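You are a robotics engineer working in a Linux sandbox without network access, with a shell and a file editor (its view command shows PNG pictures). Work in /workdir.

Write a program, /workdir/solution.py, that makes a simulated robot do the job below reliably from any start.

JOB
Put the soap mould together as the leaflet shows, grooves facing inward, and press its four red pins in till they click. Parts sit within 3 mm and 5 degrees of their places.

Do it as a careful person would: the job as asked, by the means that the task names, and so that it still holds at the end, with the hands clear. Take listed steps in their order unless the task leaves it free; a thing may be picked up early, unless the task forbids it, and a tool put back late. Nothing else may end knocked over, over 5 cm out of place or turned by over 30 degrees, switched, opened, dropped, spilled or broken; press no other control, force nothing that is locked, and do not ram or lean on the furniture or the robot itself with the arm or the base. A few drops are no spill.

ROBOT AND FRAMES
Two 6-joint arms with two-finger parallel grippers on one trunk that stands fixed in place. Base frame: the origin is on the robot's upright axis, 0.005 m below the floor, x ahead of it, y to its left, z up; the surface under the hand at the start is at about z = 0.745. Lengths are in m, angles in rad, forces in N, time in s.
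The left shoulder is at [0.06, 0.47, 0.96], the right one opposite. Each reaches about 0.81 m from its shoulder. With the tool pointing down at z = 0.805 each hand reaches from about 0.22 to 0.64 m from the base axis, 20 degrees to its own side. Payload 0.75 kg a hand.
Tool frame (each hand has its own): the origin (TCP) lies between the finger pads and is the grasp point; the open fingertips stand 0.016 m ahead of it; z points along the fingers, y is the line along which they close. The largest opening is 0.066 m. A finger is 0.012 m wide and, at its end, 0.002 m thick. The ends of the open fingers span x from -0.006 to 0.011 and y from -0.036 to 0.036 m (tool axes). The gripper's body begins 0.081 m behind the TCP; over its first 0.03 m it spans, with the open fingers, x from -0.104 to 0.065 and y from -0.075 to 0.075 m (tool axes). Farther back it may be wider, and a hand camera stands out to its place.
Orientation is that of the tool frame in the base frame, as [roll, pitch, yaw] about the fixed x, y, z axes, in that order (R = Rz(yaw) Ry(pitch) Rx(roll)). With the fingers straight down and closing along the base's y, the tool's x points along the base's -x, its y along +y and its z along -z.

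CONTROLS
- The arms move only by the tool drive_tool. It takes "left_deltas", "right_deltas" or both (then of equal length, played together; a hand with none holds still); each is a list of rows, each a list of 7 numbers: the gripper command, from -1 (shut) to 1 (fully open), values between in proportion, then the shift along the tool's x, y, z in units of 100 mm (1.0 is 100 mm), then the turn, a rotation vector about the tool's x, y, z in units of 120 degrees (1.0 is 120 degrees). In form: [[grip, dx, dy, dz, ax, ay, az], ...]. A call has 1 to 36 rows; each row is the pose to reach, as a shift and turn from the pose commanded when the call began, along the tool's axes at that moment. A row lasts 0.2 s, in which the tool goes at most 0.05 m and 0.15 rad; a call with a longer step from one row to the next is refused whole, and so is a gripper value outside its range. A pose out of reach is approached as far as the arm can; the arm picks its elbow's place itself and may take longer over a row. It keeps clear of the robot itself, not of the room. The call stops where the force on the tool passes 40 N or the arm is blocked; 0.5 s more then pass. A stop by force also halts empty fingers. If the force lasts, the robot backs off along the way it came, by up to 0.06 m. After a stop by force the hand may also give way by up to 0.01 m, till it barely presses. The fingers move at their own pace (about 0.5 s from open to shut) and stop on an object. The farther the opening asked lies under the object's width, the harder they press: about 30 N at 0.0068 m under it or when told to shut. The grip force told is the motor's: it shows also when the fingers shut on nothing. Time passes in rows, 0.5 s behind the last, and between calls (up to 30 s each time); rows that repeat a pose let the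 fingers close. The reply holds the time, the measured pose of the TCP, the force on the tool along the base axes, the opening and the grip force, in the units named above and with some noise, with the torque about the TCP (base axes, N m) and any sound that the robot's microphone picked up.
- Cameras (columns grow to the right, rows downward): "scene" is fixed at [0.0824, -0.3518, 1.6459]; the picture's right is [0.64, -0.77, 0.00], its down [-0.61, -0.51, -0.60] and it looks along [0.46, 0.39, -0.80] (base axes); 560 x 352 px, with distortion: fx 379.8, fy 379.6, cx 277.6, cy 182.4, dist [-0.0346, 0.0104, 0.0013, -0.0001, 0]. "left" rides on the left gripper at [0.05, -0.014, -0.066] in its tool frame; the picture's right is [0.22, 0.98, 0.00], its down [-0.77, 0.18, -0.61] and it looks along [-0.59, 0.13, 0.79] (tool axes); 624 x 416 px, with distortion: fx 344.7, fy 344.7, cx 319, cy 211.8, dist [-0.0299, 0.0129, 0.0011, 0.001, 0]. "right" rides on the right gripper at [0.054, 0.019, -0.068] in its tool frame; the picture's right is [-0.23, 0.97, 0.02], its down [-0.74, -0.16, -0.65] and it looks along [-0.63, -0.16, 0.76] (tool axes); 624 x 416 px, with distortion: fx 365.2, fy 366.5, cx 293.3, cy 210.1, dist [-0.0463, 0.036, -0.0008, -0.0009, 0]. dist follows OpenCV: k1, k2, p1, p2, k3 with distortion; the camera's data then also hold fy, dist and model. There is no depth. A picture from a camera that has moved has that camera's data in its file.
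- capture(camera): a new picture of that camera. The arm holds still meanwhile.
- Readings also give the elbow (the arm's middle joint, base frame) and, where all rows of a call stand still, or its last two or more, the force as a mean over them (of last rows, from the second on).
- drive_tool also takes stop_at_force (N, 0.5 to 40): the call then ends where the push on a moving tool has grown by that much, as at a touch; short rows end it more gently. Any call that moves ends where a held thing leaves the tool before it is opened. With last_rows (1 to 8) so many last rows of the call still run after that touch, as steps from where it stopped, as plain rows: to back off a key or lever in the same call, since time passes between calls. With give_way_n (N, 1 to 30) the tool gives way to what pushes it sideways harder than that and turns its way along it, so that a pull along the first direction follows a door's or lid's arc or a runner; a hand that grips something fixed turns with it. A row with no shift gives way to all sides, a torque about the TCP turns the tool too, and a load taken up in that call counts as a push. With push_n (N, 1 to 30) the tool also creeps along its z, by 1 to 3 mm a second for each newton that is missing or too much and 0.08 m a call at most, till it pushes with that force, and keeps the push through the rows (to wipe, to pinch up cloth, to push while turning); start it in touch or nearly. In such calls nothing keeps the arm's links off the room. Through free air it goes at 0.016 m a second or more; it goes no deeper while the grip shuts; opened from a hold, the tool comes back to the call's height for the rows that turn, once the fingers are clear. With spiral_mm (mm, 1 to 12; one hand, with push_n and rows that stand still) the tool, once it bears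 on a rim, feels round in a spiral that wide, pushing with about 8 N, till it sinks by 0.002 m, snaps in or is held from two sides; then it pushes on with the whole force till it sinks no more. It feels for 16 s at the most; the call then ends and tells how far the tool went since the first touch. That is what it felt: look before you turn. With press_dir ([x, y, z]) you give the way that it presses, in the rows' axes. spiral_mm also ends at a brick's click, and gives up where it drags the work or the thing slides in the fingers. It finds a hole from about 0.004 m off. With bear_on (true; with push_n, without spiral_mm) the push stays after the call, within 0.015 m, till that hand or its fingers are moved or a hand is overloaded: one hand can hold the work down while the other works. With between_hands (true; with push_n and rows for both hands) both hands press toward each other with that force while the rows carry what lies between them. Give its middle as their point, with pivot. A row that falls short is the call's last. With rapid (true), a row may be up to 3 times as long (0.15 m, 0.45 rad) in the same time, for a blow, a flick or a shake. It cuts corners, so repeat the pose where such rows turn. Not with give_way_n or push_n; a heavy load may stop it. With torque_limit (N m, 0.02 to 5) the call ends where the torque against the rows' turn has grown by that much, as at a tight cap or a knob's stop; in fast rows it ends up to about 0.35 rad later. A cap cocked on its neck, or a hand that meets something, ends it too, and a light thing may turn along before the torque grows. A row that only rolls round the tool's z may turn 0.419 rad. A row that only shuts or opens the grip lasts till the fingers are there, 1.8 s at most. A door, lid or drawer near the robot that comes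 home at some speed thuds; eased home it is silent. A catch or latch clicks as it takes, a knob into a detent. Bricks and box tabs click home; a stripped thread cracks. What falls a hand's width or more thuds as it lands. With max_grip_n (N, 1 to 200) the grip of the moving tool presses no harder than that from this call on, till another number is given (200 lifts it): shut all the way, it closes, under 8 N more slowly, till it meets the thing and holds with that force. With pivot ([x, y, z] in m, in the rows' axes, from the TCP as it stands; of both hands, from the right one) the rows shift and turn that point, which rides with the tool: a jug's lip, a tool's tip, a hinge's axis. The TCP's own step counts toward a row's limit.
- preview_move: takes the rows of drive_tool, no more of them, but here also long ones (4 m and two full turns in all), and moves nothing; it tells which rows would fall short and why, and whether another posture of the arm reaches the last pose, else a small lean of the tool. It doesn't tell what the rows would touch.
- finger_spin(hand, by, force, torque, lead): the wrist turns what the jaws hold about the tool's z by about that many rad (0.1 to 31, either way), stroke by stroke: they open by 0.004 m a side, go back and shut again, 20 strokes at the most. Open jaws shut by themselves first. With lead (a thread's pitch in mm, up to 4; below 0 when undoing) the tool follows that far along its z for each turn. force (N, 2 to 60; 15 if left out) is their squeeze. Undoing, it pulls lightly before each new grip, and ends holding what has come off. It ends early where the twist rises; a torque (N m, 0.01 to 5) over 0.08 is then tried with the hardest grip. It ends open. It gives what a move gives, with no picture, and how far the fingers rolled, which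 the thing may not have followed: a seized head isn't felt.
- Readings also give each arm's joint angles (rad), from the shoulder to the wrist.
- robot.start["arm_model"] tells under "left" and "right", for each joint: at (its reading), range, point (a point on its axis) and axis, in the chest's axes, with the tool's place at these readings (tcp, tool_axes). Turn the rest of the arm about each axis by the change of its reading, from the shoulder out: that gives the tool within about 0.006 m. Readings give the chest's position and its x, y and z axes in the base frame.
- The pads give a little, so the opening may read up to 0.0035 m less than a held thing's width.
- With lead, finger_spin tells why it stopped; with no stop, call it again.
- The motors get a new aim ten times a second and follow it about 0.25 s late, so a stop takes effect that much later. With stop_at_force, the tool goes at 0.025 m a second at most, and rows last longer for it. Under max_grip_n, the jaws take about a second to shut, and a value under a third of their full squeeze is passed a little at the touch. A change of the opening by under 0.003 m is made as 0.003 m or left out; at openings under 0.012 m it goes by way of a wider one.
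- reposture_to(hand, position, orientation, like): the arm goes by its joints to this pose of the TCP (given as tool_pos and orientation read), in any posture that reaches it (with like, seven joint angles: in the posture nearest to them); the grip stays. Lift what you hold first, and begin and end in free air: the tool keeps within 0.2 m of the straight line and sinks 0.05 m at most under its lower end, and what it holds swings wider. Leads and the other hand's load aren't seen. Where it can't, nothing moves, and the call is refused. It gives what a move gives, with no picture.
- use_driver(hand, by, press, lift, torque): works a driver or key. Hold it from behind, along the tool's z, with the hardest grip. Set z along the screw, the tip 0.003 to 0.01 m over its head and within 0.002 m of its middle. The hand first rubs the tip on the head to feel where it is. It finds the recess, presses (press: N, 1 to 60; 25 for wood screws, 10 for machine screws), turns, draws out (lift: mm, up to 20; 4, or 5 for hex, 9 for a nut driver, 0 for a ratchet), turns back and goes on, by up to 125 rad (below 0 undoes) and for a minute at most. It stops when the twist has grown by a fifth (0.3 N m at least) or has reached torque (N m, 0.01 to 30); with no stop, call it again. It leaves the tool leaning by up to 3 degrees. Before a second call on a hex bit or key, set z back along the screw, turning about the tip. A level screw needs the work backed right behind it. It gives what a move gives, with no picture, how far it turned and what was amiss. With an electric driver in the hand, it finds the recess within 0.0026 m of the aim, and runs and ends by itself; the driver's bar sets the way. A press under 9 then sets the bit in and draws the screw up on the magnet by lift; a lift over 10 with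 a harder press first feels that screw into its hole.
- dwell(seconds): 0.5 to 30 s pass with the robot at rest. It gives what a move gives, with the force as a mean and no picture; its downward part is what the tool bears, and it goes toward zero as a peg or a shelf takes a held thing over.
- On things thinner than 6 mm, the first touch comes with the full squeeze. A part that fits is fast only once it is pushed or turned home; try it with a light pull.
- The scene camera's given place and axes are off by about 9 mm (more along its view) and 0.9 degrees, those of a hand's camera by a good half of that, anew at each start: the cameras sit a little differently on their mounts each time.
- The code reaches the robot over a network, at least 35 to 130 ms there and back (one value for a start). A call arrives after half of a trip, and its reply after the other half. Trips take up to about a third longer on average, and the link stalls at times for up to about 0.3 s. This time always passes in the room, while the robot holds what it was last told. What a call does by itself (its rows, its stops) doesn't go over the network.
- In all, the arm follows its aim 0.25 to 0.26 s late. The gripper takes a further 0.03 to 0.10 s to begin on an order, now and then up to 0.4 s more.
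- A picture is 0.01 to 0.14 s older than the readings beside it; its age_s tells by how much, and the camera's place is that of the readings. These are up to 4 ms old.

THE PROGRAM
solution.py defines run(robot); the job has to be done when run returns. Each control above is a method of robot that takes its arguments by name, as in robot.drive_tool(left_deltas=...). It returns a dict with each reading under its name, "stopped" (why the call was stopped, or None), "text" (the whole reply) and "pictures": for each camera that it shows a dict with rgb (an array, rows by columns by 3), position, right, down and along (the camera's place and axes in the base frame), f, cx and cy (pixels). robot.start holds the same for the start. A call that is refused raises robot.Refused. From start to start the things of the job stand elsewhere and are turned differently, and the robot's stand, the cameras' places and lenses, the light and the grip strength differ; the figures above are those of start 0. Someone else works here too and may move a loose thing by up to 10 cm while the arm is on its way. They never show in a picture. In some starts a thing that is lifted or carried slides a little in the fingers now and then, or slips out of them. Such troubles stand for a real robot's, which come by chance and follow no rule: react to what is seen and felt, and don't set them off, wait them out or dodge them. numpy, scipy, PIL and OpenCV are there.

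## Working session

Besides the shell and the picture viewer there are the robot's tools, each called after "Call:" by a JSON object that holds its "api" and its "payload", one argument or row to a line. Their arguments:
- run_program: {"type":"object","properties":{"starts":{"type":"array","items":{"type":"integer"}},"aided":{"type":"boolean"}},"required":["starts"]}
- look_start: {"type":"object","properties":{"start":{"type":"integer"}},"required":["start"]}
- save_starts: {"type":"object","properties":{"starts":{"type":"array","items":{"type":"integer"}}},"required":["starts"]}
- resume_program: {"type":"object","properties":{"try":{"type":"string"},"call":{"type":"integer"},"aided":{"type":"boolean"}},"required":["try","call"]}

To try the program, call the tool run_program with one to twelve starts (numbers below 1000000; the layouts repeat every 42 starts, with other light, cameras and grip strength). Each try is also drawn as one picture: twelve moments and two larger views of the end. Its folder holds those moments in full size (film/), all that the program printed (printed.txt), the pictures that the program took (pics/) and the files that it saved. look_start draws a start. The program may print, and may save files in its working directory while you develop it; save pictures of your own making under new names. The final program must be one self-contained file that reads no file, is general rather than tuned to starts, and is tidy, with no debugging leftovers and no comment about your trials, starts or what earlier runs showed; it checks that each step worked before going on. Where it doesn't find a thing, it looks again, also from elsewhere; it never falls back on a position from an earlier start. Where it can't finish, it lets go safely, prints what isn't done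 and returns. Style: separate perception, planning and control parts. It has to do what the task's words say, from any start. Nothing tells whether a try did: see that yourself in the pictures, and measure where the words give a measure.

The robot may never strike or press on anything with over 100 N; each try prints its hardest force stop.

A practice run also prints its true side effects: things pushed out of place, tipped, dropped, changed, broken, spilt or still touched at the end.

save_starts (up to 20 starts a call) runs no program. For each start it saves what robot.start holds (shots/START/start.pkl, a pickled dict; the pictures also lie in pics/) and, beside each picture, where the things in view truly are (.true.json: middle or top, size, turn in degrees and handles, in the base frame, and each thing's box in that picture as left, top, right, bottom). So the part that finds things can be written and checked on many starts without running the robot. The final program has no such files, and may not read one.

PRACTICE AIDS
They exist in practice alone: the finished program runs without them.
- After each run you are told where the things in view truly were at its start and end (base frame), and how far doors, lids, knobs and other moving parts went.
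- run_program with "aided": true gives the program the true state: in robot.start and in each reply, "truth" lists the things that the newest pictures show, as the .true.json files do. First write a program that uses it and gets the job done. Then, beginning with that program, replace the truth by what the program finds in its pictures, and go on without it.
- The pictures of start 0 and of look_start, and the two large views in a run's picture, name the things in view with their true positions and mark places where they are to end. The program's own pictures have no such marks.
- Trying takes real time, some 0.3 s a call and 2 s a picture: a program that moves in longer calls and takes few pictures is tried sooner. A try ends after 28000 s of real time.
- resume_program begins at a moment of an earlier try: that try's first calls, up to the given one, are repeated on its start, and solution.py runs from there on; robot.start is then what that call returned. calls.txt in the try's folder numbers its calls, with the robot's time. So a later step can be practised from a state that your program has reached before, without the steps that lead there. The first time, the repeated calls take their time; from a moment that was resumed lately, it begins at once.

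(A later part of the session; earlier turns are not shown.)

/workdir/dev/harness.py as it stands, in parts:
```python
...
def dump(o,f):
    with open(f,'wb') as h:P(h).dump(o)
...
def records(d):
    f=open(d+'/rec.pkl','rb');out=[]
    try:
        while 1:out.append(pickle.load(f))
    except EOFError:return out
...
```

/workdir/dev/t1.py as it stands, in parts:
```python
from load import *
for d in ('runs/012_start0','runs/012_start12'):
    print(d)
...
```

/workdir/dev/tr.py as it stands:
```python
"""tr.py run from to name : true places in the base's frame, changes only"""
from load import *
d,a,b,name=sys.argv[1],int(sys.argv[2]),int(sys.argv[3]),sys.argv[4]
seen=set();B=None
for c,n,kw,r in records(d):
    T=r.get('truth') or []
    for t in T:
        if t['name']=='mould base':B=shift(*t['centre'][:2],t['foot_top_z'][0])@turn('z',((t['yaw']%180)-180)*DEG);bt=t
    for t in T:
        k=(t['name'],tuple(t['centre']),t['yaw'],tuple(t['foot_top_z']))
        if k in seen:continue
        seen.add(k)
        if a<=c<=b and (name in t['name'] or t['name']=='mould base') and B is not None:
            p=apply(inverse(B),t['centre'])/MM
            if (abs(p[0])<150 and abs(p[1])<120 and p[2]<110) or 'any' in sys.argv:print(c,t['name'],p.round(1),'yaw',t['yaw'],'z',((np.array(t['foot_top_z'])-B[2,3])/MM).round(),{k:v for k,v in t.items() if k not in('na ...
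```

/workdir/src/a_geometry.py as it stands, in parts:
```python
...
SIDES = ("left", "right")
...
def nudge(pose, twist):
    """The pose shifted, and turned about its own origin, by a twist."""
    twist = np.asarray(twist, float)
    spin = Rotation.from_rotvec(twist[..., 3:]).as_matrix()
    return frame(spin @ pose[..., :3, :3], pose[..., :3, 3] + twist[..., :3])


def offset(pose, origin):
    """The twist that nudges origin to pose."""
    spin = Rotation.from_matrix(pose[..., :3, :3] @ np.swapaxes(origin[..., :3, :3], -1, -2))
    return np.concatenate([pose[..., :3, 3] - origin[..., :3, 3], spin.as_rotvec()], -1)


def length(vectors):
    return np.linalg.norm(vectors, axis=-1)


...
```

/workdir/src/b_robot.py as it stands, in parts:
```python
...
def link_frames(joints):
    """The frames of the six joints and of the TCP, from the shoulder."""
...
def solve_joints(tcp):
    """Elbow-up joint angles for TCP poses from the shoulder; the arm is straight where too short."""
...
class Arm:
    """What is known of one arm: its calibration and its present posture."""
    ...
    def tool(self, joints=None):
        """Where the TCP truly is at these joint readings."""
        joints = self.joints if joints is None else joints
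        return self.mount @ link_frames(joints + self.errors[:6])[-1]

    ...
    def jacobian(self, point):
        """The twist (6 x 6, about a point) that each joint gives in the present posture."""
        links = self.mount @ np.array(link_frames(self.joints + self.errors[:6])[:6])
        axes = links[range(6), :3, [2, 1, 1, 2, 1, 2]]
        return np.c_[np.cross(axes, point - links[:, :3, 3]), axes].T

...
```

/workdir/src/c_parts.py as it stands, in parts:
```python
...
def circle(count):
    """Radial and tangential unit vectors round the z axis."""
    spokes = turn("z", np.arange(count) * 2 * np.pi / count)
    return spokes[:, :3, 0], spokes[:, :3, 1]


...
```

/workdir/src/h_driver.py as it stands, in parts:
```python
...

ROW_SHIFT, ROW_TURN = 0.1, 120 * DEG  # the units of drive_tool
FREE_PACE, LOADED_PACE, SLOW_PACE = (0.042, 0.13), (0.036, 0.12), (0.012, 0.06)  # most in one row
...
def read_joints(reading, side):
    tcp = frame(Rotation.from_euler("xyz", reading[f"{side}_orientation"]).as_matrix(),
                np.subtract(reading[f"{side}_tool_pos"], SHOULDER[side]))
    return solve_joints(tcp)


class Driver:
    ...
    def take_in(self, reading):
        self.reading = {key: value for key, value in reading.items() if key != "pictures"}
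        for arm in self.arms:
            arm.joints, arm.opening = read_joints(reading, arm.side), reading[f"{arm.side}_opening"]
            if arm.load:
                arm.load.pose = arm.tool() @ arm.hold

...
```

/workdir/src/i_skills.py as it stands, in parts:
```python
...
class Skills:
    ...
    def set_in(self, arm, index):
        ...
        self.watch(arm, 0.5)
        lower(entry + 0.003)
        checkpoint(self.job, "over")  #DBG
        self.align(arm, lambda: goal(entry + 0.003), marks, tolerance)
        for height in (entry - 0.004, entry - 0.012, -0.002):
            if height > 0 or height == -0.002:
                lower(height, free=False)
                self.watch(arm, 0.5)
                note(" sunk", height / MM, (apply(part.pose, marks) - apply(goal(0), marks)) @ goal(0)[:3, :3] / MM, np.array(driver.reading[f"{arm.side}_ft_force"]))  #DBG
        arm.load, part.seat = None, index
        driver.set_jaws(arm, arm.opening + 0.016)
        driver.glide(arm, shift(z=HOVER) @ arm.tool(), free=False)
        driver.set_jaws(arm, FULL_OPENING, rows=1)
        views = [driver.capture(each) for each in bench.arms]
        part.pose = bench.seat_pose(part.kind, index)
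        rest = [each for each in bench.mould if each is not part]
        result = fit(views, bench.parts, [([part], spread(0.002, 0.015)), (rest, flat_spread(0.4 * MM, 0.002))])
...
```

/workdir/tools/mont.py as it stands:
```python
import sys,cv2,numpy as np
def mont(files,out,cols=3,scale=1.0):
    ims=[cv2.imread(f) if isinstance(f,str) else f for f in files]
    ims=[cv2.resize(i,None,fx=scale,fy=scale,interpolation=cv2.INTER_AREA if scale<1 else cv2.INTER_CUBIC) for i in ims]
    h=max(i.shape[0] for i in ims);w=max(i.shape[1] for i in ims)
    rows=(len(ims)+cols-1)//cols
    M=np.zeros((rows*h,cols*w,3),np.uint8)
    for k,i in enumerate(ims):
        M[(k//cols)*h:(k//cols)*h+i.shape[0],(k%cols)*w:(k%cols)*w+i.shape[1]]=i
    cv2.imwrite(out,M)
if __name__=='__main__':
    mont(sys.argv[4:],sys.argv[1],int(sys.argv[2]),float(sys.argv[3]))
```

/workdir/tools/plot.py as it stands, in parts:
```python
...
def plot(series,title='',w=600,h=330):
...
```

View /workdir/tmp/a.png

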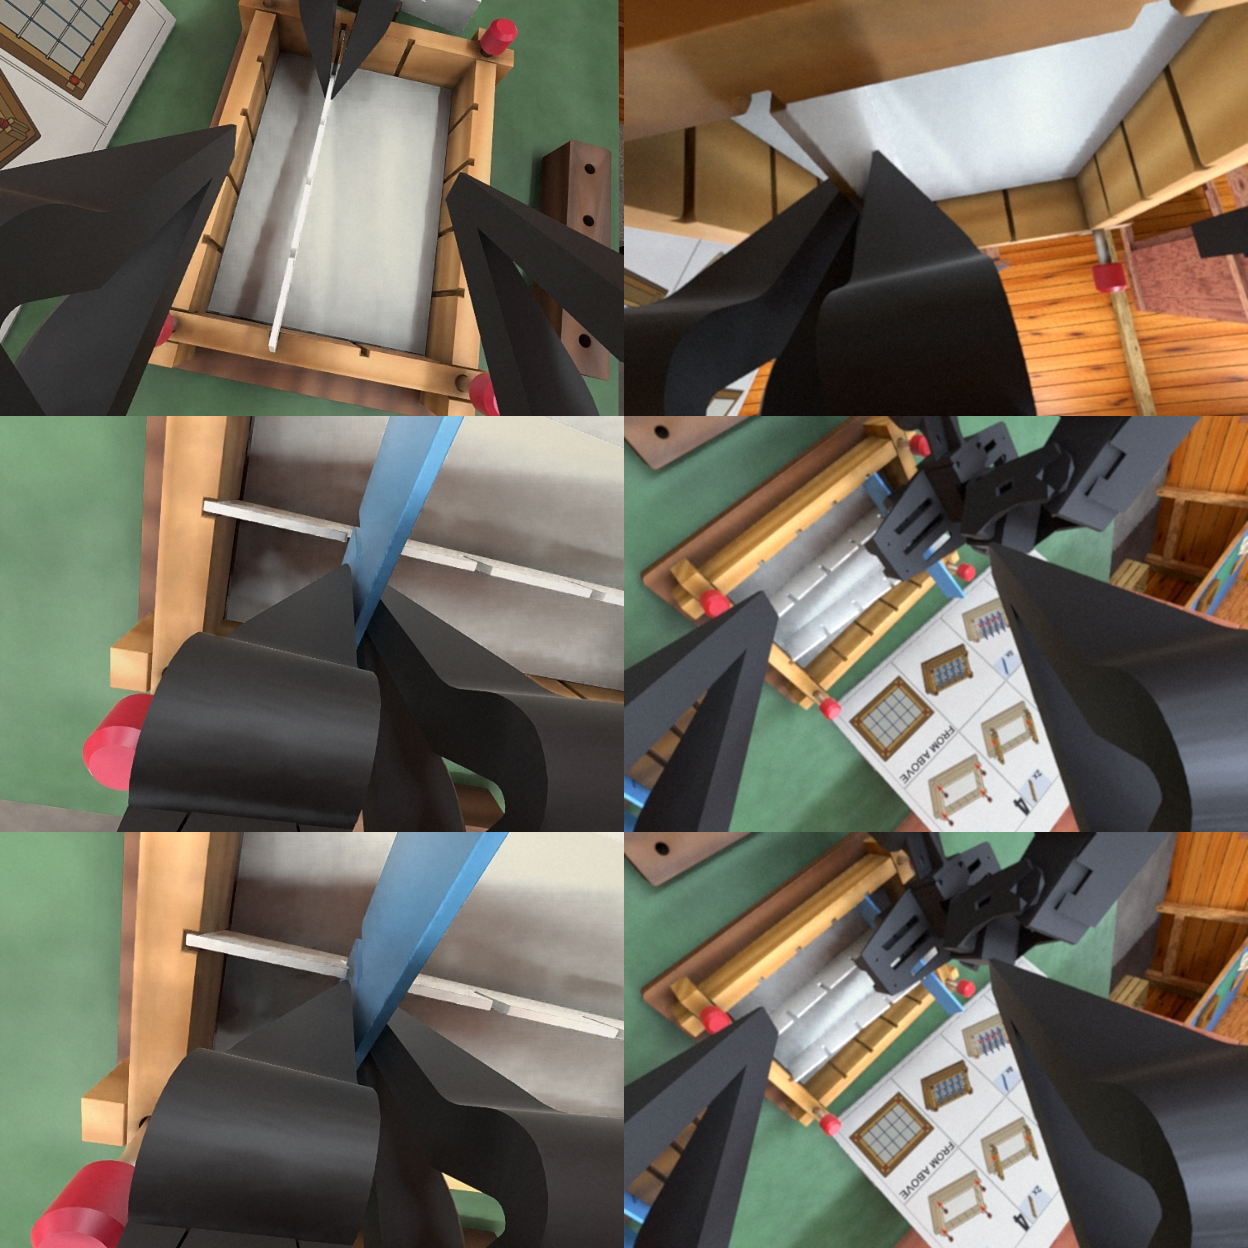

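```bash
cd /workdir; export OPENBLAS_NUM_THREADS=1; cat > dev/t2.py <<'E'
from load import *
X=[];Y=[]
for d in glob.glob('runs/012_*'):
    R=records(d);cmd={};prev={}
    for c,n,kw,r in R:
        if n=='start':
            for s in SIDES:cmd[s]=link_frames(read_joints(r,s))[-1]
        if n!='drive_tool':continue
        for s in SIDES:
            if s+'_deltas' in kw:
                row=np.array(kw[s+'_deltas'][-1][1:])*np.repeat([ROW_SHIFT,ROW_TURN],3)
                cmd[s]=cmd[s]@nudge(np.eye(4),row)
                a=Arm(s,np.eye(4),None);a.joints=read_joints(r,s)
                tau=a.jacobian(a.tool()[:3,3]).T@np.r_[r[s+'_ft_force'],r[s+'_wrist_torque']]
                lead=solve_joints(cmd[s])-a.joints
                if s in prev and length(row[:3])<0.08 and length(row[3:])<.1 and np.abs(lead).max()<.3:X.append(lead-prev[s][0]);Y.append(tau-prev[s][1])
                prev[s]=lead,tau
X=np.array(X);Y=-np.array(Y);print(len(X))
for j in range(6):
    x,y=X[:,j],Y[:,j];big=np.abs(y)>np.percentile(np.abs(y),93)
    print(j,'K(y|x)',(x@y/(x@x)).round(1),'K(x|y)',(y@y/(x@y)).round(1),'big',(y[big]@y[big]/(x[big]@y[big])).round(1),'corr',np.corrcoef(x,y)[0,1].round(2),'max tau',np.abs(y).max().round(2),'max lead',np.abs(x).max().round(3))
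E
python dev/t2.py; cat tools/plot.py
```

```text
507
0 K(y|x) 37.8 K(x|y) 441.9 big 345.1 corr 0.29 max tau 2.48 max lead 0.038
1 K(y|x) 123.2 K(x|y) 351.1 big 376.0 corr 0.59 max tau 14.6 max lead 0.042
2 K(y|x) 100.7 K(x|y) 390.1 big 331.9 corr 0.51 max tau 7.33 max lead 0.096
3 K(y|x) 4.8 K(x|y) 289.5 big 256.7 corr 0.13 max tau 1.51 max lead 0.096
4 K(y|x) 36.3 K(x|y) 704.1 big 1345.0 corr 0.23 max tau 5.13 max lead 0.068
5 K(y|x) 2.0 K(x|y) 41.7 big 33.3 corr 0.22 max tau 0.29 max lead 0.128
import cv2,numpy as np
CO=[(200,0,0),(0,0,220),(0,150,0),(0,140,200),(160,0,160),(90,90,90)]
def plot(series,title='',w=600,h=330):
    im=np.full((h,w,3),255,np.uint8);X=np.concatenate([s[0] for s in series]);Y=np.concatenate([s[1] for s in series])
    x0,x1,y0,y1=X.min(),X.max()+1e-9,Y.min(),Y.max()+1e-9
    P=lambda x,y:(int(50+(x-x0)/(x1-x0)*(w-65)),int(h-20-(y-y0)/(y1-y0)*(h-40)))
    for t in np.linspace(0,1,6):
        x=x0+t*(x1-x0);y=y0+t*(y1-y0);cv2.line(im,P(x,y0),P(x,y1),(225,)*3);cv2.line(im,P(x0,y),P(x1,y),(225,)*3)
        cv2.putText(im,f'{x:.3g}',(P(x,y0)[0]-15,h-5),0,.38,0);cv2.putText(im,f'{y:.3g}',(2,P(x0,y)[1]),0,.38,0)
    for s,c in zip(series,CO*9):
        p=np.array([P(*a) for a in zip(*s)]);cv2.polylines(im,[p],False,c,1,16)
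        for a in p:cv2.circle(im,tuple(map(int,a)),2,c,-1)
    cv2.putText(im,title,(60,14),0,.5,0);return im
```

```bash
cd /workdir; export OPENBLAS_NUM_THREADS=1; cat > dev/t2.py <<'E'
from load import *
np.set_printoptions(precision=1)
d='runs/012_start0'
R=records(d);cmd={};prev={}
for c,n,kw,r in R:
    if n=='start':
        for s in SIDES:cmd[s]=link_frames(read_joints(r,s))[-1]
    if n!='drive_tool':continue
    for s in SIDES:
        if s+'_deltas' in kw:
            row=np.array(kw[s+'_deltas'][-1][1:])*np.repeat([ROW_SHIFT,ROW_TURN],3)
            old=cmd[s];cmd[s]=cmd[s]@nudge(np.eye(4),row);T=link_frames(read_joints(r,s))[-1]
            if 105<c<140 or 215<c<245 or 500<c<530:print(c,len(kw[s+'_deltas']),'cmd',offset(cmd[s],old)*1e3,'moved',offset(T,prev[s])*1e3,'resid',offset(T,cmd[s])*1e3)
            prev[s]=T
E
python dev/t2.py
```

```text
108 6 cmd [ -6.1   5.3 -59.2  13.    3.7  17.2] moved [ -3.1   7.6 -53.3  14.8 -11.6  17.8] resid [ 1.6  0.1  1.  -0.5  0.7 -3.3]
111 2 cmd [  2.1  -2.   -1.3 -24.3  -5.2   3.9] moved [ -1.3  -1.7  -4.5 -23.    5.8   8.1] resid [-1.8  0.4 -2.1  0.8 11.7  0.7]
114 1 cmd [  3.4  -1.3   1.3  -2.6  -5.  -11.4] moved [ 2.2  0.   0.3 -3.  -4.9 -4.4] resid [-3.   1.7 -3.1  0.4 11.8  7.7]
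117 1 cmd [-0.7  0.2  0.1  3.2  7.8 -6.4] moved [ 0.2 -0.5 -0.5 -3.   4.1 -3.1] resid [-2.1  0.9 -3.8 -5.6  8.1 11. ]
120 1 cmd [ 0.8  1.2  2.1  7.  -2.3 -1.1] moved [ 0.   1.6  2.2  8.1  4.  -2.1] resid [-2.9  1.3 -3.6 -4.6 14.4 10. ]
123 1 cmd [ 0.4 -1.4 -0.7 -9.  -4.3  2.4] moved [ 2.  -0.4 -0.1 -1.1 -9.8 -5.9] resid [-1.3  2.3 -3.   3.3  8.9  1.5]
126 1 cmd [-1.6 -0.4 -0.6 -3.5  6.8  4. ] moved [-2.4 -1.6 -2.3 -8.8 12.4  1.6] resid [-2.1  1.1 -4.8 -2.1 14.5 -1. ]
129 1 cmd [ 0.5  1.4  4.1  8.1 -5.   2.4] moved [0.  0.1 0.3 0.  1.6 0.1] resid [ -2.6  -0.1  -8.5 -10.1  21.2  -3.1]
132 1 cmd [ 0.2  0.5  2.2  2.3 -5.3  5.2] moved [  1.3   2.5   5.   11.9 -11.6  11. ] resid [-1.5  1.8 -5.7 -0.8 14.8  2.7]
135 1 cmd [-0.4 -1.8 -2.7 -9.5  4.2 -4.1] moved [-0.5 -1.3 -1.1 -9.   0.   3. ] resid [-1.6  2.3 -4.1 -0.3 10.7  9.7]
136 2 cmd [-0.3  0.3 -9.1  6.3  1.  -6.9] moved [  1.    0.4  -5.2   9.   -1.7 -13.2] resid [-0.3  2.4 -0.2  2.5  7.9  3.5]
139 2 cmd [-0.1  0.1 -3.2  0.9 -2.5  2.1] moved [-0.5 -0.1 -2.4 -2.   1.7 -0.8] resid [-0.7  2.2  0.6 -0.4 12.1  0.6]
218 3 cmd [  6.   -3.9  -9.1  -1.3   4.2 -18.2] moved [ -1.5  -1.3 -12.7  -6.3  12.6  -9.1] resid [-3.3  2.7  1.1  1.2  6.2  6.7]
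221 1 cmd [ 0.6  1.6  2.7  3.2 -6.9 -0.3] moved [ 0.2 -0.1 -0.   2.3 -2.2 -5.3] resid [-3.7  1.  -1.6  0.3 10.9  1.7]
224 1 cmd [ 0.9  0.5  1.1 -1.4 -4.6  3.4] moved [ 1.3 -0.3  1.6 -3.2 -6.7  0.3] resid [-3.3  0.1 -1.1 -1.4  8.8 -1.4]
227 1 cmd [-0.5  0.7 -0.6  4.9  1.4  2.1] moved [ 0.2 -0.1  0.1 -0.1 -1.  -0. ] resid [-2.6 -0.6 -0.4 -6.4  6.4 -3.5]
230 1 cmd [-0.8  0.7 -0.5  4.6  4.3 -0.2] moved [ 0.2  1.4 -0.6  9.3  2.  -2.7] resid [-1.6  0.1 -0.5 -1.8  4.2 -6. ]
233 1 cmd [-0.3 -0.8 -1.1 -9.   1.   7.3] moved [ 0.4  0.3  0.1 -5.5  2.6 10. ] resid [-0.9  1.2  0.8  1.7  5.7 -3.3]
236 1 cmd [-0.9 -0.3  0.7 -4.7  0.7 -0.2] moved [0. 0. 0. 0. 0. 0.] resid [-0.1  1.5  0.1  6.4  5.  -3.1]
239 1 cmd [-0.2 -0.5 -0.1 -2.   1.  -1.6] moved [0. 0. 0. 0. 0. 0.] resid [ 0.1  2.   0.2  8.4  4.  -1.5]
242 1 cmd [-0.1 -0.4 -0.1 -1.5  0.6 -1.2] moved [-0.6 -0.5 -0.4 -3.   3.3 -0.3] resid [-0.4  1.9 -0.1  6.9  6.7 -0.6]
243 2 cmd [ 1.3  0.9 -6.5  0.5 -3.9  1.3] moved [ 0.9 -1.  -3.  -6.4 -6.4  0. ] resid [-0.8 -0.   3.3  0.1  4.2 -1.9]
503 3 cmd [  3.    3.    3.2 -40.6   9.5 -20. ] moved [  7.4  -1.3   3.1 -32.   13.9 -31.3] resid [  0.3  -1.6  -0.   43.7 -23.8 -10.2]
506 1 cmd [ 0.8  0.8 -0.2 10.7 -1.9  3.8] moved [ 0.9  1.2  1.5  6.1  0.2 -4.4] resid [  0.4  -1.2   1.7  39.1 -21.6 -18.5]
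509 1 cmd [-0.3 -0.7 -2.2 -3.6 -4.7  8. ] moved [-0.6 -0.8 -2.8 -4.   0.4  3. ] resid [  0.1  -1.3   1.1  38.8 -16.3 -23.4]
512 1 cmd [ 0.5  1.7  4.1 10.1 -7.5  6.3] moved [ 0.3  1.1  1.   5.2 -8.7 13.9] resid [ -0.1  -1.9  -2.   34.2 -17.  -15.6]
515 1 cmd [-0.1 -1.2 -0.3 -5.6  3.6 -4.8] moved [-0.7 -0.1 -0.2 -1.7  3.5  2.5] resid [ -0.7  -0.8  -1.9  38.1 -17.2  -8.4]
518 1 cmd [-0.2  0.4  0.9  3.6  3.7 -5.1] moved [0. 0. 0. 0. 0. 0.] resid [ -0.5  -1.2  -2.8  34.4 -21.   -3.4]
521 1 cmd [-0.2  0.1 -0.4  1.2  4.1 -4.9] moved [  1.3   1.1   1.    7.9  -1.7 -13.7] resid [  1.   -0.2  -1.4  40.9 -27.1 -12.4]
524 1 cmd [-0.5 -1.6 -0.2 -6.3 -7.6  6.6] moved [-0.3 -1.7 -3.1 -6.9  1.6  0.7] resid [  1.2  -0.4  -4.3  40.4 -17.8 -17.9]
527 1 cmd [-1.1  1.1  4.   4.2  1.5  1.5] moved [-1.7 -0.6 -1.4 -4.4  6.1  5.2] resid [  0.6  -2.1  -9.7  31.8 -13.2 -14.3]
528 2 cmd [ 0.9  1.2 -5.1  4.2  4.1 -4.1] moved [-0.3  1.1  1.4  4.2  2.  -0.2] resid [ -0.5  -2.2  -3.2  31.8 -15.3 -10.6]
```

```bash
cd /workdir; export OPENBLAS_NUM_THREADS=1; grep -v "   trim\|  settle\|   watch\|CHECKPOINT\|guesses\|  align" runs/012_start7/notes.txt | cut -c1-150 | sed -n '6,36p;/pin>/,+2p'; python dev/tr.py runs/012_start7 140 260 'long mould' | tail -12
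```

```text
  77  115.3 ROUTE 2.3 long wall>0 L x28 z22 t27u
  79  128.2  relocate long wall 0.683 [-0.7 0.3 -0.0 -0.1 -0.4 -0.2]
  85  135.0  grip 15.200 15.698 26.000
  87  137.0  hold 0.528 [-0.2 0.2 0.2 3.5 -14.6 4.9] 15.200
  88  141.0  watch 0.922 [1.0 1.0 1.0 1.0 0.0 1.0 0.0 0.0] [-0.0 -120.0 207.8]
  91  144.2  hold 0.567 [-1.0 0.2 1.8 1.8 -46.1 -7.4] 15.200
 122  155.4  sunk 0.104 [-3.7 -0.6 11.2 -3.7 -0.9 7.9 -3.2 -0.2 9.6] [-6.7 4.1 1.4]
 125  157.0  sunk -2.000 [-3.6 -1.1 8.7 -3.6 -0.3 7.0 -3.3 -0.3 7.8] [-3.3 0.4 1.6]
 130  161.1 PLACED long wall 0 0.668 [-2.8 -1.9 0.5 -2.8 -0.5 -0.2 -2.7 -1.1 0.2]
 130  161.1 ROUTE 0.0 long wall>1 L x0 z22 t-0d
 132  165.1  relocate long wall 0.709 [-0.3 0.1 -0.1 -0.0 -0.9 -1.4]
 137  170.9  grip 15.000 15.698 25.700
 139  172.9  hold 0.624 [-0.5 0.1 0.6 2.6 -5.7 0.5] 15.000
 140  176.5  watch 0.859 [1.0 1.0 0.0 0.0 1.0 1.0 1.0 1.0] [95.0 -164.5 329.1]
 143  178.3  hold 0.646 [0.1 -0.0 0.1 -10.4 0.5 0.4] 15.000
 167  187.1  sunk 0.104 [1.8 1.0 3.4 1.8 2.2 5.5 1.5 1.3 4.5] [-1.9 1.8 2.8]
 170  188.2  sunk -2.000 [1.8 1.0 3.4 1.8 2.2 5.5 1.5 1.2 4.4] [-0.2 -0.3 4.8]
 175  192.2 PLACED long wall 1 0.728 [1.6 -1.6 -0.6 1.6 -0.7 0.6 1.4 -1.3 -0.0]
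 175  192.2 ROUTE 5.7 short wall>0 L x42 z22 t15u > R x-28 z22 t-27d
 177  196.4  relocate short wall 0.656 [0.7 0.3 -0.1 1.6 0.5 -1.7]
 182  202.7  grip 15.000 15.698 25.800
 184  204.7  hold 0.607 [1.2 -0.3 0.8 -2.8 -97.0 5.5] 15.000
 188  211.4  hold 0.656 [-0.5 -0.2 -0.3 -1.3 14.8 -3.6] 15.000
 192  216.6  grip 15.000 15.698 25.900
 197  220.0  hold 0.670 [0.3 0.1 -0.5 5.2 3.4 -1.5] 15.000
 198  222.7  watch 1.310 [1.0 0.0 0.0 0.0 1.0 1.0 1.0 1.0] [-121.0 160.2 222.9]
 201  225.1  hold 0.703 [-0.2 0.1 0.2 1.4 0.9 1.6] 15.000
 232  236.2  sunk 18.060 [1.7 -0.5 22.9 1.7 1.6 24.0 1.5 0.5 23.4] [11.8 13.2 23.4]
 235  237.5  sunk 10.060 [2.4 -1.1 16.8 2.2 1.6 24.5 0.7 0.1 20.6] [2.9 1.5 24.6]
 238  238.8  sunk -2.000 [-0.7 -0.8 3.1 -0.7 -0.5 2.7 -0.7 -0.9 2.9] [-1.8 -2.7 8.7]
 243  243.0 PLACED short wall 0 0.120 [-0.7 1.0 -1.1 -0.7 2.9 1.2 -1.1 2.0 0.1]
 300  285.3 ROUTE 1.6 pin>0 L h59 a40u
 302  289.6  relocate pin 0.199 [0.8 0.3 0.0 1.0 -0.1 11.8]
 302  289.6 CRASH Traceback (most recent call last):
236 long mould wall [  0.5 -85.   40. ] yaw -91.0 z [18. 61.] 
237 long mould wall [ 7.5 84.1 40. ] yaw 88.0 z [18. 62.] 
237 long mould wall [  4.5 -85.9  40. ] yaw -91.0 z [18. 61.] 
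238 long mould wall [ 9.5 84.2 40. ] yaw 88.0 z [18. 62.] 
238 long mould wall [  6.5 -85.9  40. ] yaw -91.0 z [18. 61.] 
239 long mould wall [ 8.5 84.2 40. ] yaw 88.0 z [18. 62.] 
239 long mould wall [  3.5 -85.   40. ] yaw -91.0 z [18. 61.] 
240 long mould wall [ 8.5 85.2 40. ] yaw 88.0 z [18. 61.] 
240 long mould wall [  8.5 -84.9  40. ] yaw -91.0 z [18. 61.] 
259 long mould wall [ 8.5 86.2 40. ] yaw 88.0 z [18. 62.] 
259 long mould wall [  8.5 -83.9  40. ] yaw -91.0 z [18. 62.] 
260 long mould wall [ 8.5 86.2 40. ] yaw 88.0 z [18. 61.] 
```

```bash
cd /workdir; export OPENBLAS_NUM_THREADS=1; awk '$1>=91 && $1<=125 || $1>=201 && $1<=243' runs/012_start7/notes.txt | grep -v "   watch" | cut -c1-150; python dev/tr.py runs/012_start7 88 130 'long mould' | cut -c1-80
```

```text
  91  144.2  hold 0.567 [-1.0 0.2 1.8 1.8 -46.1 -7.4] 15.200
  95  147.1 CHECKPOINT over
  97  147.1   align [-0.8 -0.5 1.5 -0.8 -0.4 3.5 -1.1 -0.4 2.5]
  98  148.0    trim [0.0 -3.4 0.0 -2.3 0.0 0.0] [0.9 2.0 0.7 -3.2 -2.7 6.1] [2.5 -28.5 14.3 -2.1 -5.6 1.8]
 100  148.0   align [-0.8 -0.5 1.9 -0.8 -0.0 4.6 -1.2 -0.3 3.3]
 101  148.9    trim [0.0 -3.3 0.0 -3.0 0.0 0.0] [0.9 -0.4 0.7 -0.5 1.1 -0.5] [-0.3 -35.4 13.0 -4.7 -5.4 2.3]
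 103  148.9   align [-1.2 -0.5 1.9 -1.2 -0.1 4.4 -1.6 -0.2 3.2]
 104  149.7    trim [0.0 -3.6 0.0 -4.6 0.0 0.0] [0.3 1.4 -3.5 0.2 3.4 -1.6] [-2.1 -40.2 16.5 -8.8 -7.7 3.4]
 106  149.7   align [-1.1 -0.4 1.7 -1.1 -0.2 4.1 -1.5 -0.1 2.9]
 107  150.6    trim [0.0 -3.3 0.0 -4.3 0.0 0.0] [-0.1 -0.4 0.9 -0.1 -0.4 0.2] [-2.0 -41.6 16.7 -11.4 -8.1 3.7]
 109  150.6   align [-1.2 -0.4 1.8 -1.1 -0.2 4.0 -1.5 -0.1 2.9]
 110  151.6    trim [0.0 -3.3 0.0 -4.3 0.0 0.0] [0.0 -6.0 1.3 -6.8 -0.1 -0.5] [-2.0 -38.0 15.9 -7.2 -8.3 4.3]
 112  151.6   align [0.7 0.1 -4.3 0.7 -0.0 1.2 -0.2 0.2 -1.5]
 113  152.5    trim [0.0 1.7 0.0 3.7 0.0 0.0] [-0.1 -3.0 5.6 -2.7 -3.9 -0.9] [-1.9 -31.2 9.9 3.7 -4.4 4.6]
 115  152.5   align [0.5 -0.1 -4.2 0.5 -0.8 1.3 -0.4 -0.3 -1.4]
 116  153.4    trim [0.0 0.0 0.0 4.5 0.0 0.0] [0.2 -0.9 -1.7 9.8 11.4 1.7] [-2.1 -30.3 11.6 0.5 -15.3 1.9]
 118  153.4   align [-1.7 -3.1 -2.4 -1.7 -1.0 0.4 -2.1 -1.8 -1.0]
 119  154.3    trim [0.0 10.1 -14.2 -2.9 0.0 -8.0] [-0.3 -0.9 -2.9 -2.3 -5.0 0.8] [-1.8 -17.6 -0.8 -2.7 -7.3 -8.0]
 122  155.4  sunk 0.104 [-3.7 -0.6 11.2 -3.7 -0.9 7.9 -3.2 -0.2 9.6] [-6.7 4.1 1.4]
 125  157.0  sunk -2.000 [-3.6 -1.1 8.7 -3.6 -0.3 7.0 -3.3 -0.3 7.8] [-3.3 0.4 1.6]
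 201  225.1  hold 0.703 [-0.2 0.1 0.2 1.4 0.9 1.6] 15.000
 205  228.0 CHECKPOINT over
 207  228.0   align [-3.6 -3.5 -11.0 -3.6 -4.8 -12.9 -3.2 -3.6 -12.0]
 208  228.9    trim [0.0 15.4 7.6 5.1 0.0 4.1] [0.9 0.1 1.5 -4.7 -1.4 10.6] [4.3 37.3 31.8 12.3 -5.2 11.4]
 210  228.9   align [-3.6 -4.0 -11.2 -3.6 -4.5 -12.7 -3.3 -3.6 -11.9]
 211  229.8    trim [0.0 15.0 8.2 4.6 0.0 0.0] [0.0 0.5 0.2 -0.3 -0.6 0.4] [2.5 49.2 38.5 19.9 -5.8 10.5]
 213  229.8   align [-3.6 -3.9 -11.3 -3.6 -4.5 -12.2 -3.4 -3.5 -11.7]
 214  230.7    trim [0.0 14.6 8.3 4.8 0.0 0.0] [0.2 3.6 0.0 0.5 -2.0 3.2] [2.3 57.3 44.9 23.3 -4.3 6.3]
 216  230.7   align [-3.7 -3.9 -9.6 -3.7 -4.4 -10.1 -3.5 -3.5 -9.8]
 217  231.6    trim [0.0 10.3 9.9 5.0 0.0 0.0] [0.6 7.4 -1.5 -0.0 -3.5 1.0] [1.7 57.6 54.2 27.2 0.8 4.6]
 219  231.6   align [-3.3 -3.9 -7.3 -3.3 -4.6 -4.5 -3.9 -3.6 -5.8]
 220  232.5    trim [9.8 3.9 19.6 -33.5 0.0 33.2] [7.5 0.8 13.8 -35.9 -11.0 31.5] [7.4 59.4 59.0 22.2 12.5 7.9]
 222  232.5   align [-3.4 -3.1 -4.5 -3.4 -4.5 -4.1 -3.5 -3.4 -4.3]
 223  233.4    trim [5.3 0.0 17.0 -14.7 0.0 22.1] [5.2 -0.2 11.5 -23.8 -11.1 27.4] [7.3 53.8 62.7 30.5 24.0 2.3]
 225  233.4   align [-2.6 -3.5 -2.8 -2.6 -4.9 -3.3 -2.5 -3.7 -3.0]
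 226  234.3    trim [3.3 4.1 0.0 0.0 20.4 0.0] [1.9 1.9 -0.5 -3.0 12.1 3.4] [8.6 55.6 59.8 34.3 33.6 -1.5]
 228  234.3   align [-1.4 -1.8 -2.9 -1.4 -2.1 0.7 -2.1 -1.9 -1.1]
 229  235.2    trim [8.3 0.0 13.2 -31.3 0.0 29.4] [6.1 -0.6 8.7 -28.2 1.5 24.6] [10.6 50.5 63.3 29.7 28.0 4.0]
 232  236.2  sunk 18.060 [1.7 -0.5 22.9 1.7 1.6 24.0 1.5 0.5 23.4] [11.8 13.2 23.4]
 235  237.5  sunk 10.060 [2.4 -1.1 16.8 2.2 1.6 24.5 0.7 0.1 20.6] [2.9 1.5 24.6]
 238  238.8  sunk -2.000 [-0.7 -0.8 3.1 -0.7 -0.5 2.7 -0.7 -0.9 2.9] [-1.8 -2.7 8.7]
 243  243.0 PLACED short wall 0 0.120 [-0.7 1.0 -1.1 -0.7 2.9 1.2 -1.1 2.0 0.1]
 243  243.0 CHECKPOINT short wall0
 243  243.0 ROUTE 0.0 short wall>1 L x0 z22 t-0d
88 long mould wall [-2.5 85.  97. ] yaw 89.0 z [ 68. 125.] 
92 long mould wall [ 1.5 86.  55. ] yaw 89.0 z [33. 77.] 
93 long mould wall [ 1.5 86.  54. ] yaw 89.0 z [32. 76.] 
94 long mould wall [ 1.5 85.  53. ] yaw 89.0 z [31. 76.] 
95 long mould wall [-0.5 84.  44. ] yaw 89.0 z [21. 66.] 
98 long mould wall [-0.5 84.  43. ] yaw 89.0 z [21. 66.] 
101 long mould wall [-1.5 84.  43. ] yaw 89.0 z [21. 66.] 
110 long mould wall [ 0.5 84.  47. ] yaw 89.0 z [23. 71.] 
111 long mould wall [ 0.5 85.  48. ] yaw 89.0 z [24. 72.] 
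112 long mould wall [ 0.5 85.  49. ] yaw 89.0 z [24. 73.] 
113 long mould wall [ 0.5 84.  48. ] yaw 89.0 z [23. 72.] 
114 long mould wall [ 0.5 84.  47. ] yaw 89.0 z [23. 72.] 
116 long mould wall [-1.4 83.  47. ] yaw 89.0 z [25. 70.] 
119 long mould wall [-0.5 84.  49. ] yaw 89.0 z [26. 73.] 
120 long mould wall [ 3.5 84.1 48. ] yaw 89.0 z [26. 71.] 
121 long mould wall [ 3.5 85.1 48. ] yaw 89.0 z [26. 71.] 
123 long mould wall [ 3.5 85.1 47. ] yaw 89.0 z [25. 69.] 
126 long mould wall [ 3.5 85.1 40. ] yaw 89.0 z [18. 61.] 
```

```bash
cd /workdir; export OPENBLAS_NUM_THREADS=1; cat > dev/t2.py <<'E'
from load import *
from plot import plot
np.set_printoptions(precision=2)
D=[]
for d in sorted(glob.glob('runs/012_*')):
    R=records(d);cmd={};prev={}
    for c,n,kw,r in R:
        if n=='start':
            for s in SIDES:cmd[s]=link_frames(read_joints(r,s))[-1]
        if n!='drive_tool':continue
        for s in SIDES:
            if s+'_deltas' in kw:
                row=np.array(kw[s+'_deltas'][-1][1:])*np.repeat([ROW_SHIFT,ROW_TURN],3)
                cmd[s]=cmd[s]@nudge(np.eye(4),row)
                a=Arm(s,np.eye(4),None);a.joints=read_joints(r,s)
                tau=-a.jacobian(a.tool()[:3,3]).T@np.r_[r[s+'_ft_force'],r[s+'_wrist_torque']]
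                lead=solve_joints(cmd[s])-a.joints
                if s in prev:
                    dq=a.joints-prev[s]
                    D.append((int(d.split('start')[1]),c,s,a.joints,dq,lead,tau,r[s+'_opening']))
                    if d.endswith('7') and 94<c<125 or d.endswith('t0') and 215<c<245:print(c,'dq',(dq*1e3).round(1),'lead',(lead*1e3).round(),'tau',tau)
                prev[s]=a.joints
pickle.dump(D,open('tmp/D.pkl','wb'))
ims=[]
for j in range(6):
    x=np.array([np.arcsinh(e[4][j]*1e3) for e in D]);y=np.array([e[6][j] for e in D]);lim=np.percentile(np.abs(y),96)*1.2;y=np.clip(y,-lim,lim)
    im=plot([(x[k:k+1],y[k:k+1]) for k in (x.argmin(),x.argmax(),y.argmin(),y.argmax())],f'joint {j}')
    for a,b in zip(x,y):cv2.circle(im,(int(50+(a-x.min())/np.ptp(x)*535),int(310-(b-y.min())/np.ptp(y)*290)),1,(0,0,0),-1)
    ims.append(im)
mont(ims,'tmp/a.png',2,1.0)
E
python dev/t2.py
```

```text
218 dq [ 0.1 23.6 -1.6 -1.6 -3.5 14.6] lead [ -6.   4.  -1. -12.  -2.  10.] tau [ 0.32 -0.11 -2.06 -0.22 -1.28  0.07]
221 dq [ 0.4  0.4  0.1 -4.1  0.4  9.4] lead [ -4.   1.  -5. -13.  -1.   7.] tau [ 0.95 -0.63 -2.28 -0.26 -1.3   0.04]
224 dq [-0.  -0.8 -1.8 -8.9  2.7  3.6] lead [ -4.   2.  -5. -10.  -4.   3.] tau [ 1.14 -0.69 -2.83 -0.41 -1.66 -0.03]
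227 dq [-0.2 -0.1  0.2 -1.6 -0.3  1.1] lead [ -3.   2.  -2.  -6. -10.   2.] tau [ 0.9  -0.23 -2.32 -0.24 -1.46  0.07]
230 dq [-0.6  2.1 -2.8  5.9 -5.2  2.3] lead [-3. -1.  1. -4. -8. -3.] tau [ 1.47 -0.64 -2.63 -0.25 -1.66 -0.03]
233 dq [ -1.1   1.   -3.5   6.2   0.7 -18.1] lead [ -2.  -0.   6. -12.  -7.   7.] tau [ 0.65 -0.09 -0.91 -0.16 -0.63 -0.12]
236 dq [0. 0. 0. 0. 0. 0.] lead [  0.  -2.   6. -12.  -1.   5.] tau [ 0.05  0.14  0.25 -0.07  0.09 -0.1 ]
239 dq [0. 0. 0. 0. 0. 0.] lead [  0.  -2.   6. -12.   2.   5.] tau [-0.08  0.05  0.16 -0.09  0.05 -0.09]
242 dq [ 0.1  0.   0.1  3.8  3.3 -4.2] lead [ -0.  -2.   6. -15.   0.   9.] tau [-0.08  0.28 -0.03 -0.01 -0.01 -0.02]
243 dq [  0.3   6.8   1.4 -17.8  -2.5  13.6] lead [ -0.   7.   1. -12.  -8.  11.] tau [ 0.79  0.6  -0.77  0.02 -0.82  0.03]
95 dq [  4.9   3.8  35.4 -23.4 -31.2  40.3] lead [  5. -10.  17.  -2. -10.   8.] tau [-0.22  0.86  1.26  0.1   0.81  0.05]
98 dq [ 0.9  2.   0.7 -3.2 -2.7  6.1] lead [  2. -29.  14.  -2.  -6.   2.] tau [-1.02 -0.35  2.19  0.01  2.38  0.03]
101 dq [ 0.9 -0.4  0.7 -0.5  1.1 -0.5] lead [ -0. -35.  13.  -5.  -5.   2.] tau [-0.69 -2.2   0.06 -0.37  1.27 -0.1 ]
104 dq [ 0.3  1.4 -3.5  0.2  3.4 -1.6] lead [ -2. -40.  17.  -9.  -8.   3.] tau [-1.04 -2.01  1.19 -0.3   2.23 -0.04]
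107 dq [-0.1 -0.4  0.9 -0.1 -0.4  0.2] lead [ -2. -42.  17. -11.  -8.   4.] tau [-1.23 -1.87  1.12 -0.37  2.17 -0.06]
110 dq [ 0.  -6.   1.3 -6.8 -0.1 -0.5] lead [ -2. -38.  16.  -7.  -8.   4.] tau [-1.98 -1.07  2.42 -0.3   3.02 -0.08]
113 dq [-0.1 -3.   5.6 -2.7 -3.9 -0.9] lead [ -2. -31.  10.   4.  -4.   5.] tau [-2.12 -0.96  2.14 -0.09  2.69  0.1 ]
116 dq [ 0.2 -0.9 -1.7  9.8 11.4  1.7] lead [ -2. -30.  12.   1. -15.   2.] tau [-0.22 -3.29 -2.54 -0.68 -0.85 -0.05]
119 dq [-0.3 -0.9 -2.9 -2.3 -5.   0.8] lead [ -2. -18.  -1.  -3.  -7.  -8.] tau [ 0.62 -2.02 -2.4  -0.55 -1.46 -0.15]
120 dq [ -9.3   4.   -7.5  10.3  -6.6 -12.1] lead [-6. -2. -3.  7. -8. -9.] tau [ 0.64 -0.3  -1.59 -0.09 -1.56 -0.06]
123 dq [-0.7  3.1 -2.1  2.7 -1.8 -8.2] lead [ 7.  1. -2.  5. -3. -1.] tau [ 1.02  0.45 -0.35  0.26 -0.67  0.09]
```

View /workdir/tmp/a.png

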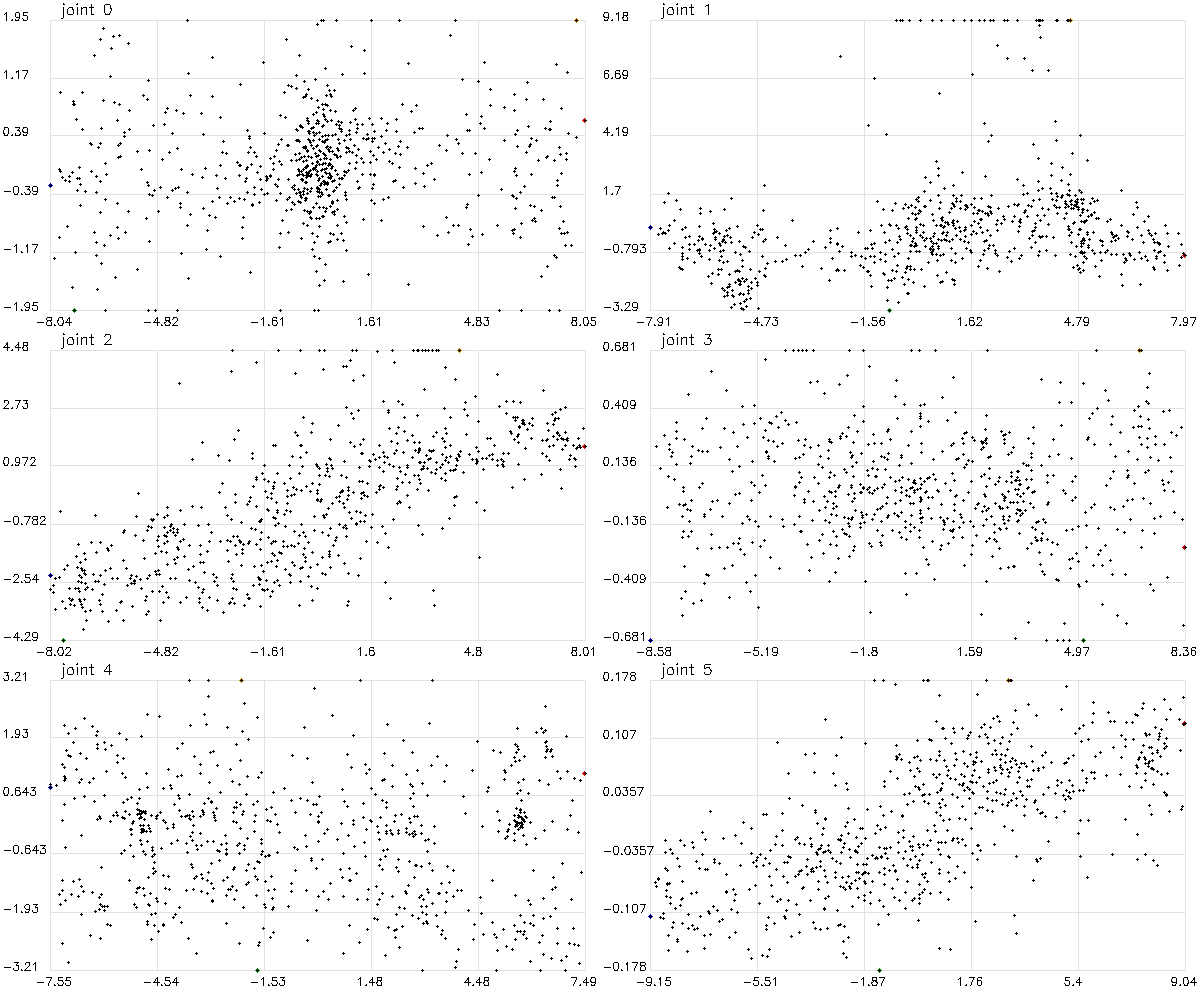

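```bash
cd /workdir; export OPENBLAS_NUM_THREADS=1; sed -i "s|tau=-a.jacobian(a.tool()\[:3,3\]).T@np.r_\[r\[s+'_ft_force'\],r\[s+'_wrist_torque'\]\]|tau=-a.jacobian(apply(a.tool(),[0,0,-WRIST_TO_TCP])).T@np.r_[r[s+'_ft_force'],r[s+'_wrist_torque']]|" dev/t2.py; python dev/t2.py
```

```text
218 dq [ 0.1 23.6 -1.6 -1.6 -3.5 14.6] lead [ -6.   4.  -1. -12.  -2.  10.] tau [-0.33  1.09 -0.85  0.07  0.02  0.07]
221 dq [ 0.4  0.4  0.1 -4.1  0.4  9.4] lead [ -4.   1.  -5. -13.  -1.   7.] tau [ 0.23  0.6  -1.05 -0.02  0.1   0.04]
224 dq [-0.  -0.8 -1.8 -8.9  2.7  3.6] lead [ -4.   2.  -5. -10.  -4.   3.] tau [ 0.24  0.86 -1.28 -0.08  0.07 -0.03]
227 dq [-0.2 -0.1  0.2 -1.6 -0.3  1.1] lead [ -3.   2.  -2.  -6. -10.   2.] tau [ 0.1   1.09 -1.    0.    0.06  0.07]
230 dq [-0.6  2.1 -2.8  5.9 -5.2  2.3] lead [-3. -1.  1. -4. -8. -3.] tau [ 0.58  0.8  -1.18 -0.02  0.02 -0.03]
233 dq [ -1.1   1.   -3.5   6.2   0.7 -18.1] lead [ -2.  -0.   6. -12.  -7.   7.] tau [ 0.3   0.46 -0.36 -0.08  0.02 -0.12]
236 dq [0. 0. 0. 0. 0. 0.] lead [  0.  -2.   6. -12.  -1.   5.] tau [ 0.11  0.02  0.12 -0.11 -0.03 -0.1 ]
239 dq [0. 0. 0. 0. 0. 0.] lead [  0.  -2.   6. -12.   2.   5.] tau [-0.01 -0.05  0.06 -0.09 -0.07 -0.09]
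242 dq [ 0.1  0.   0.1  3.8  3.3 -4.2] lead [ -0.  -2.   6. -15.   0.   9.] tau [-0.15  0.4   0.1   0.02  0.13 -0.02]
243 dq [  0.3   6.8   1.4 -17.8  -2.5  13.6] lead [ -0.   7.   1. -12.  -8.  11.] tau [ 0.36  1.16 -0.22 -0.02 -0.04  0.03]
95 dq [  4.9   3.8  35.4 -23.4 -31.2  40.3] lead [  5. -10.  17.  -2. -10.   8.] tau [ 0.19  0.03  0.43 -0.13 -0.09  0.05]
98 dq [ 0.9  2.   0.7 -3.2 -2.7  6.1] lead [  2. -29.  14.  -2.  -6.   2.] tau [ 0.21 -2.44  0.09 -0.11 -0.05  0.03]
101 dq [ 0.9 -0.4  0.7 -0.5  1.1 -0.5] lead [ -0. -35.  13.  -5.  -5.   2.] tau [-0.08 -3.02 -0.75 -0.06  0.19 -0.1 ]
104 dq [ 0.3  1.4 -3.5  0.2  3.4 -1.6] lead [ -2. -40.  17.  -9.  -8.   3.] tau [ 0.14 -3.85 -0.65 -0.14 -0.01 -0.04]
107 dq [-0.1 -0.4  0.9 -0.1 -0.4  0.2] lead [ -2. -42.  17. -11.  -8.   4.] tau [-0.13 -3.54 -0.55 -0.15  0.11 -0.06]
110 dq [ 0.  -6.   1.3 -6.8 -0.1 -0.5] lead [ -2. -38.  16.  -7.  -8.   4.] tau [-0.35 -3.63 -0.14 -0.17 -0.08 -0.08]
113 dq [-0.1 -3.   5.6 -2.7 -3.9 -0.9] lead [ -2. -31.  10.   4.  -4.   5.] tau [-0.63 -3.25 -0.15  0.07 -0.11  0.1 ]
116 dq [ 0.2 -0.9 -1.7  9.8 11.4  1.7] lead [ -2. -30.  12.   1. -15.   2.] tau [-0.57 -2.31 -1.57 -0.01  0.07 -0.05]
119 dq [-0.3 -0.9 -2.9 -2.3 -5.   0.8] lead [ -2. -18.  -1.  -3.  -7.  -8.] tau [-0.03 -0.72 -1.1  -0.17 -0.05 -0.15]
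120 dq [ -9.3   4.   -7.5  10.3  -6.6 -12.1] lead [-6. -2. -3.  7. -8. -9.] tau [-0.06  0.95 -0.34  0.05 -0.14 -0.06]
123 dq [-0.7  3.1 -2.1  2.7 -1.8 -8.2] lead [ 7.  1. -2.  5. -3. -1.] tau [ 0.67  0.88  0.08  0.02 -0.08  0.09]
```

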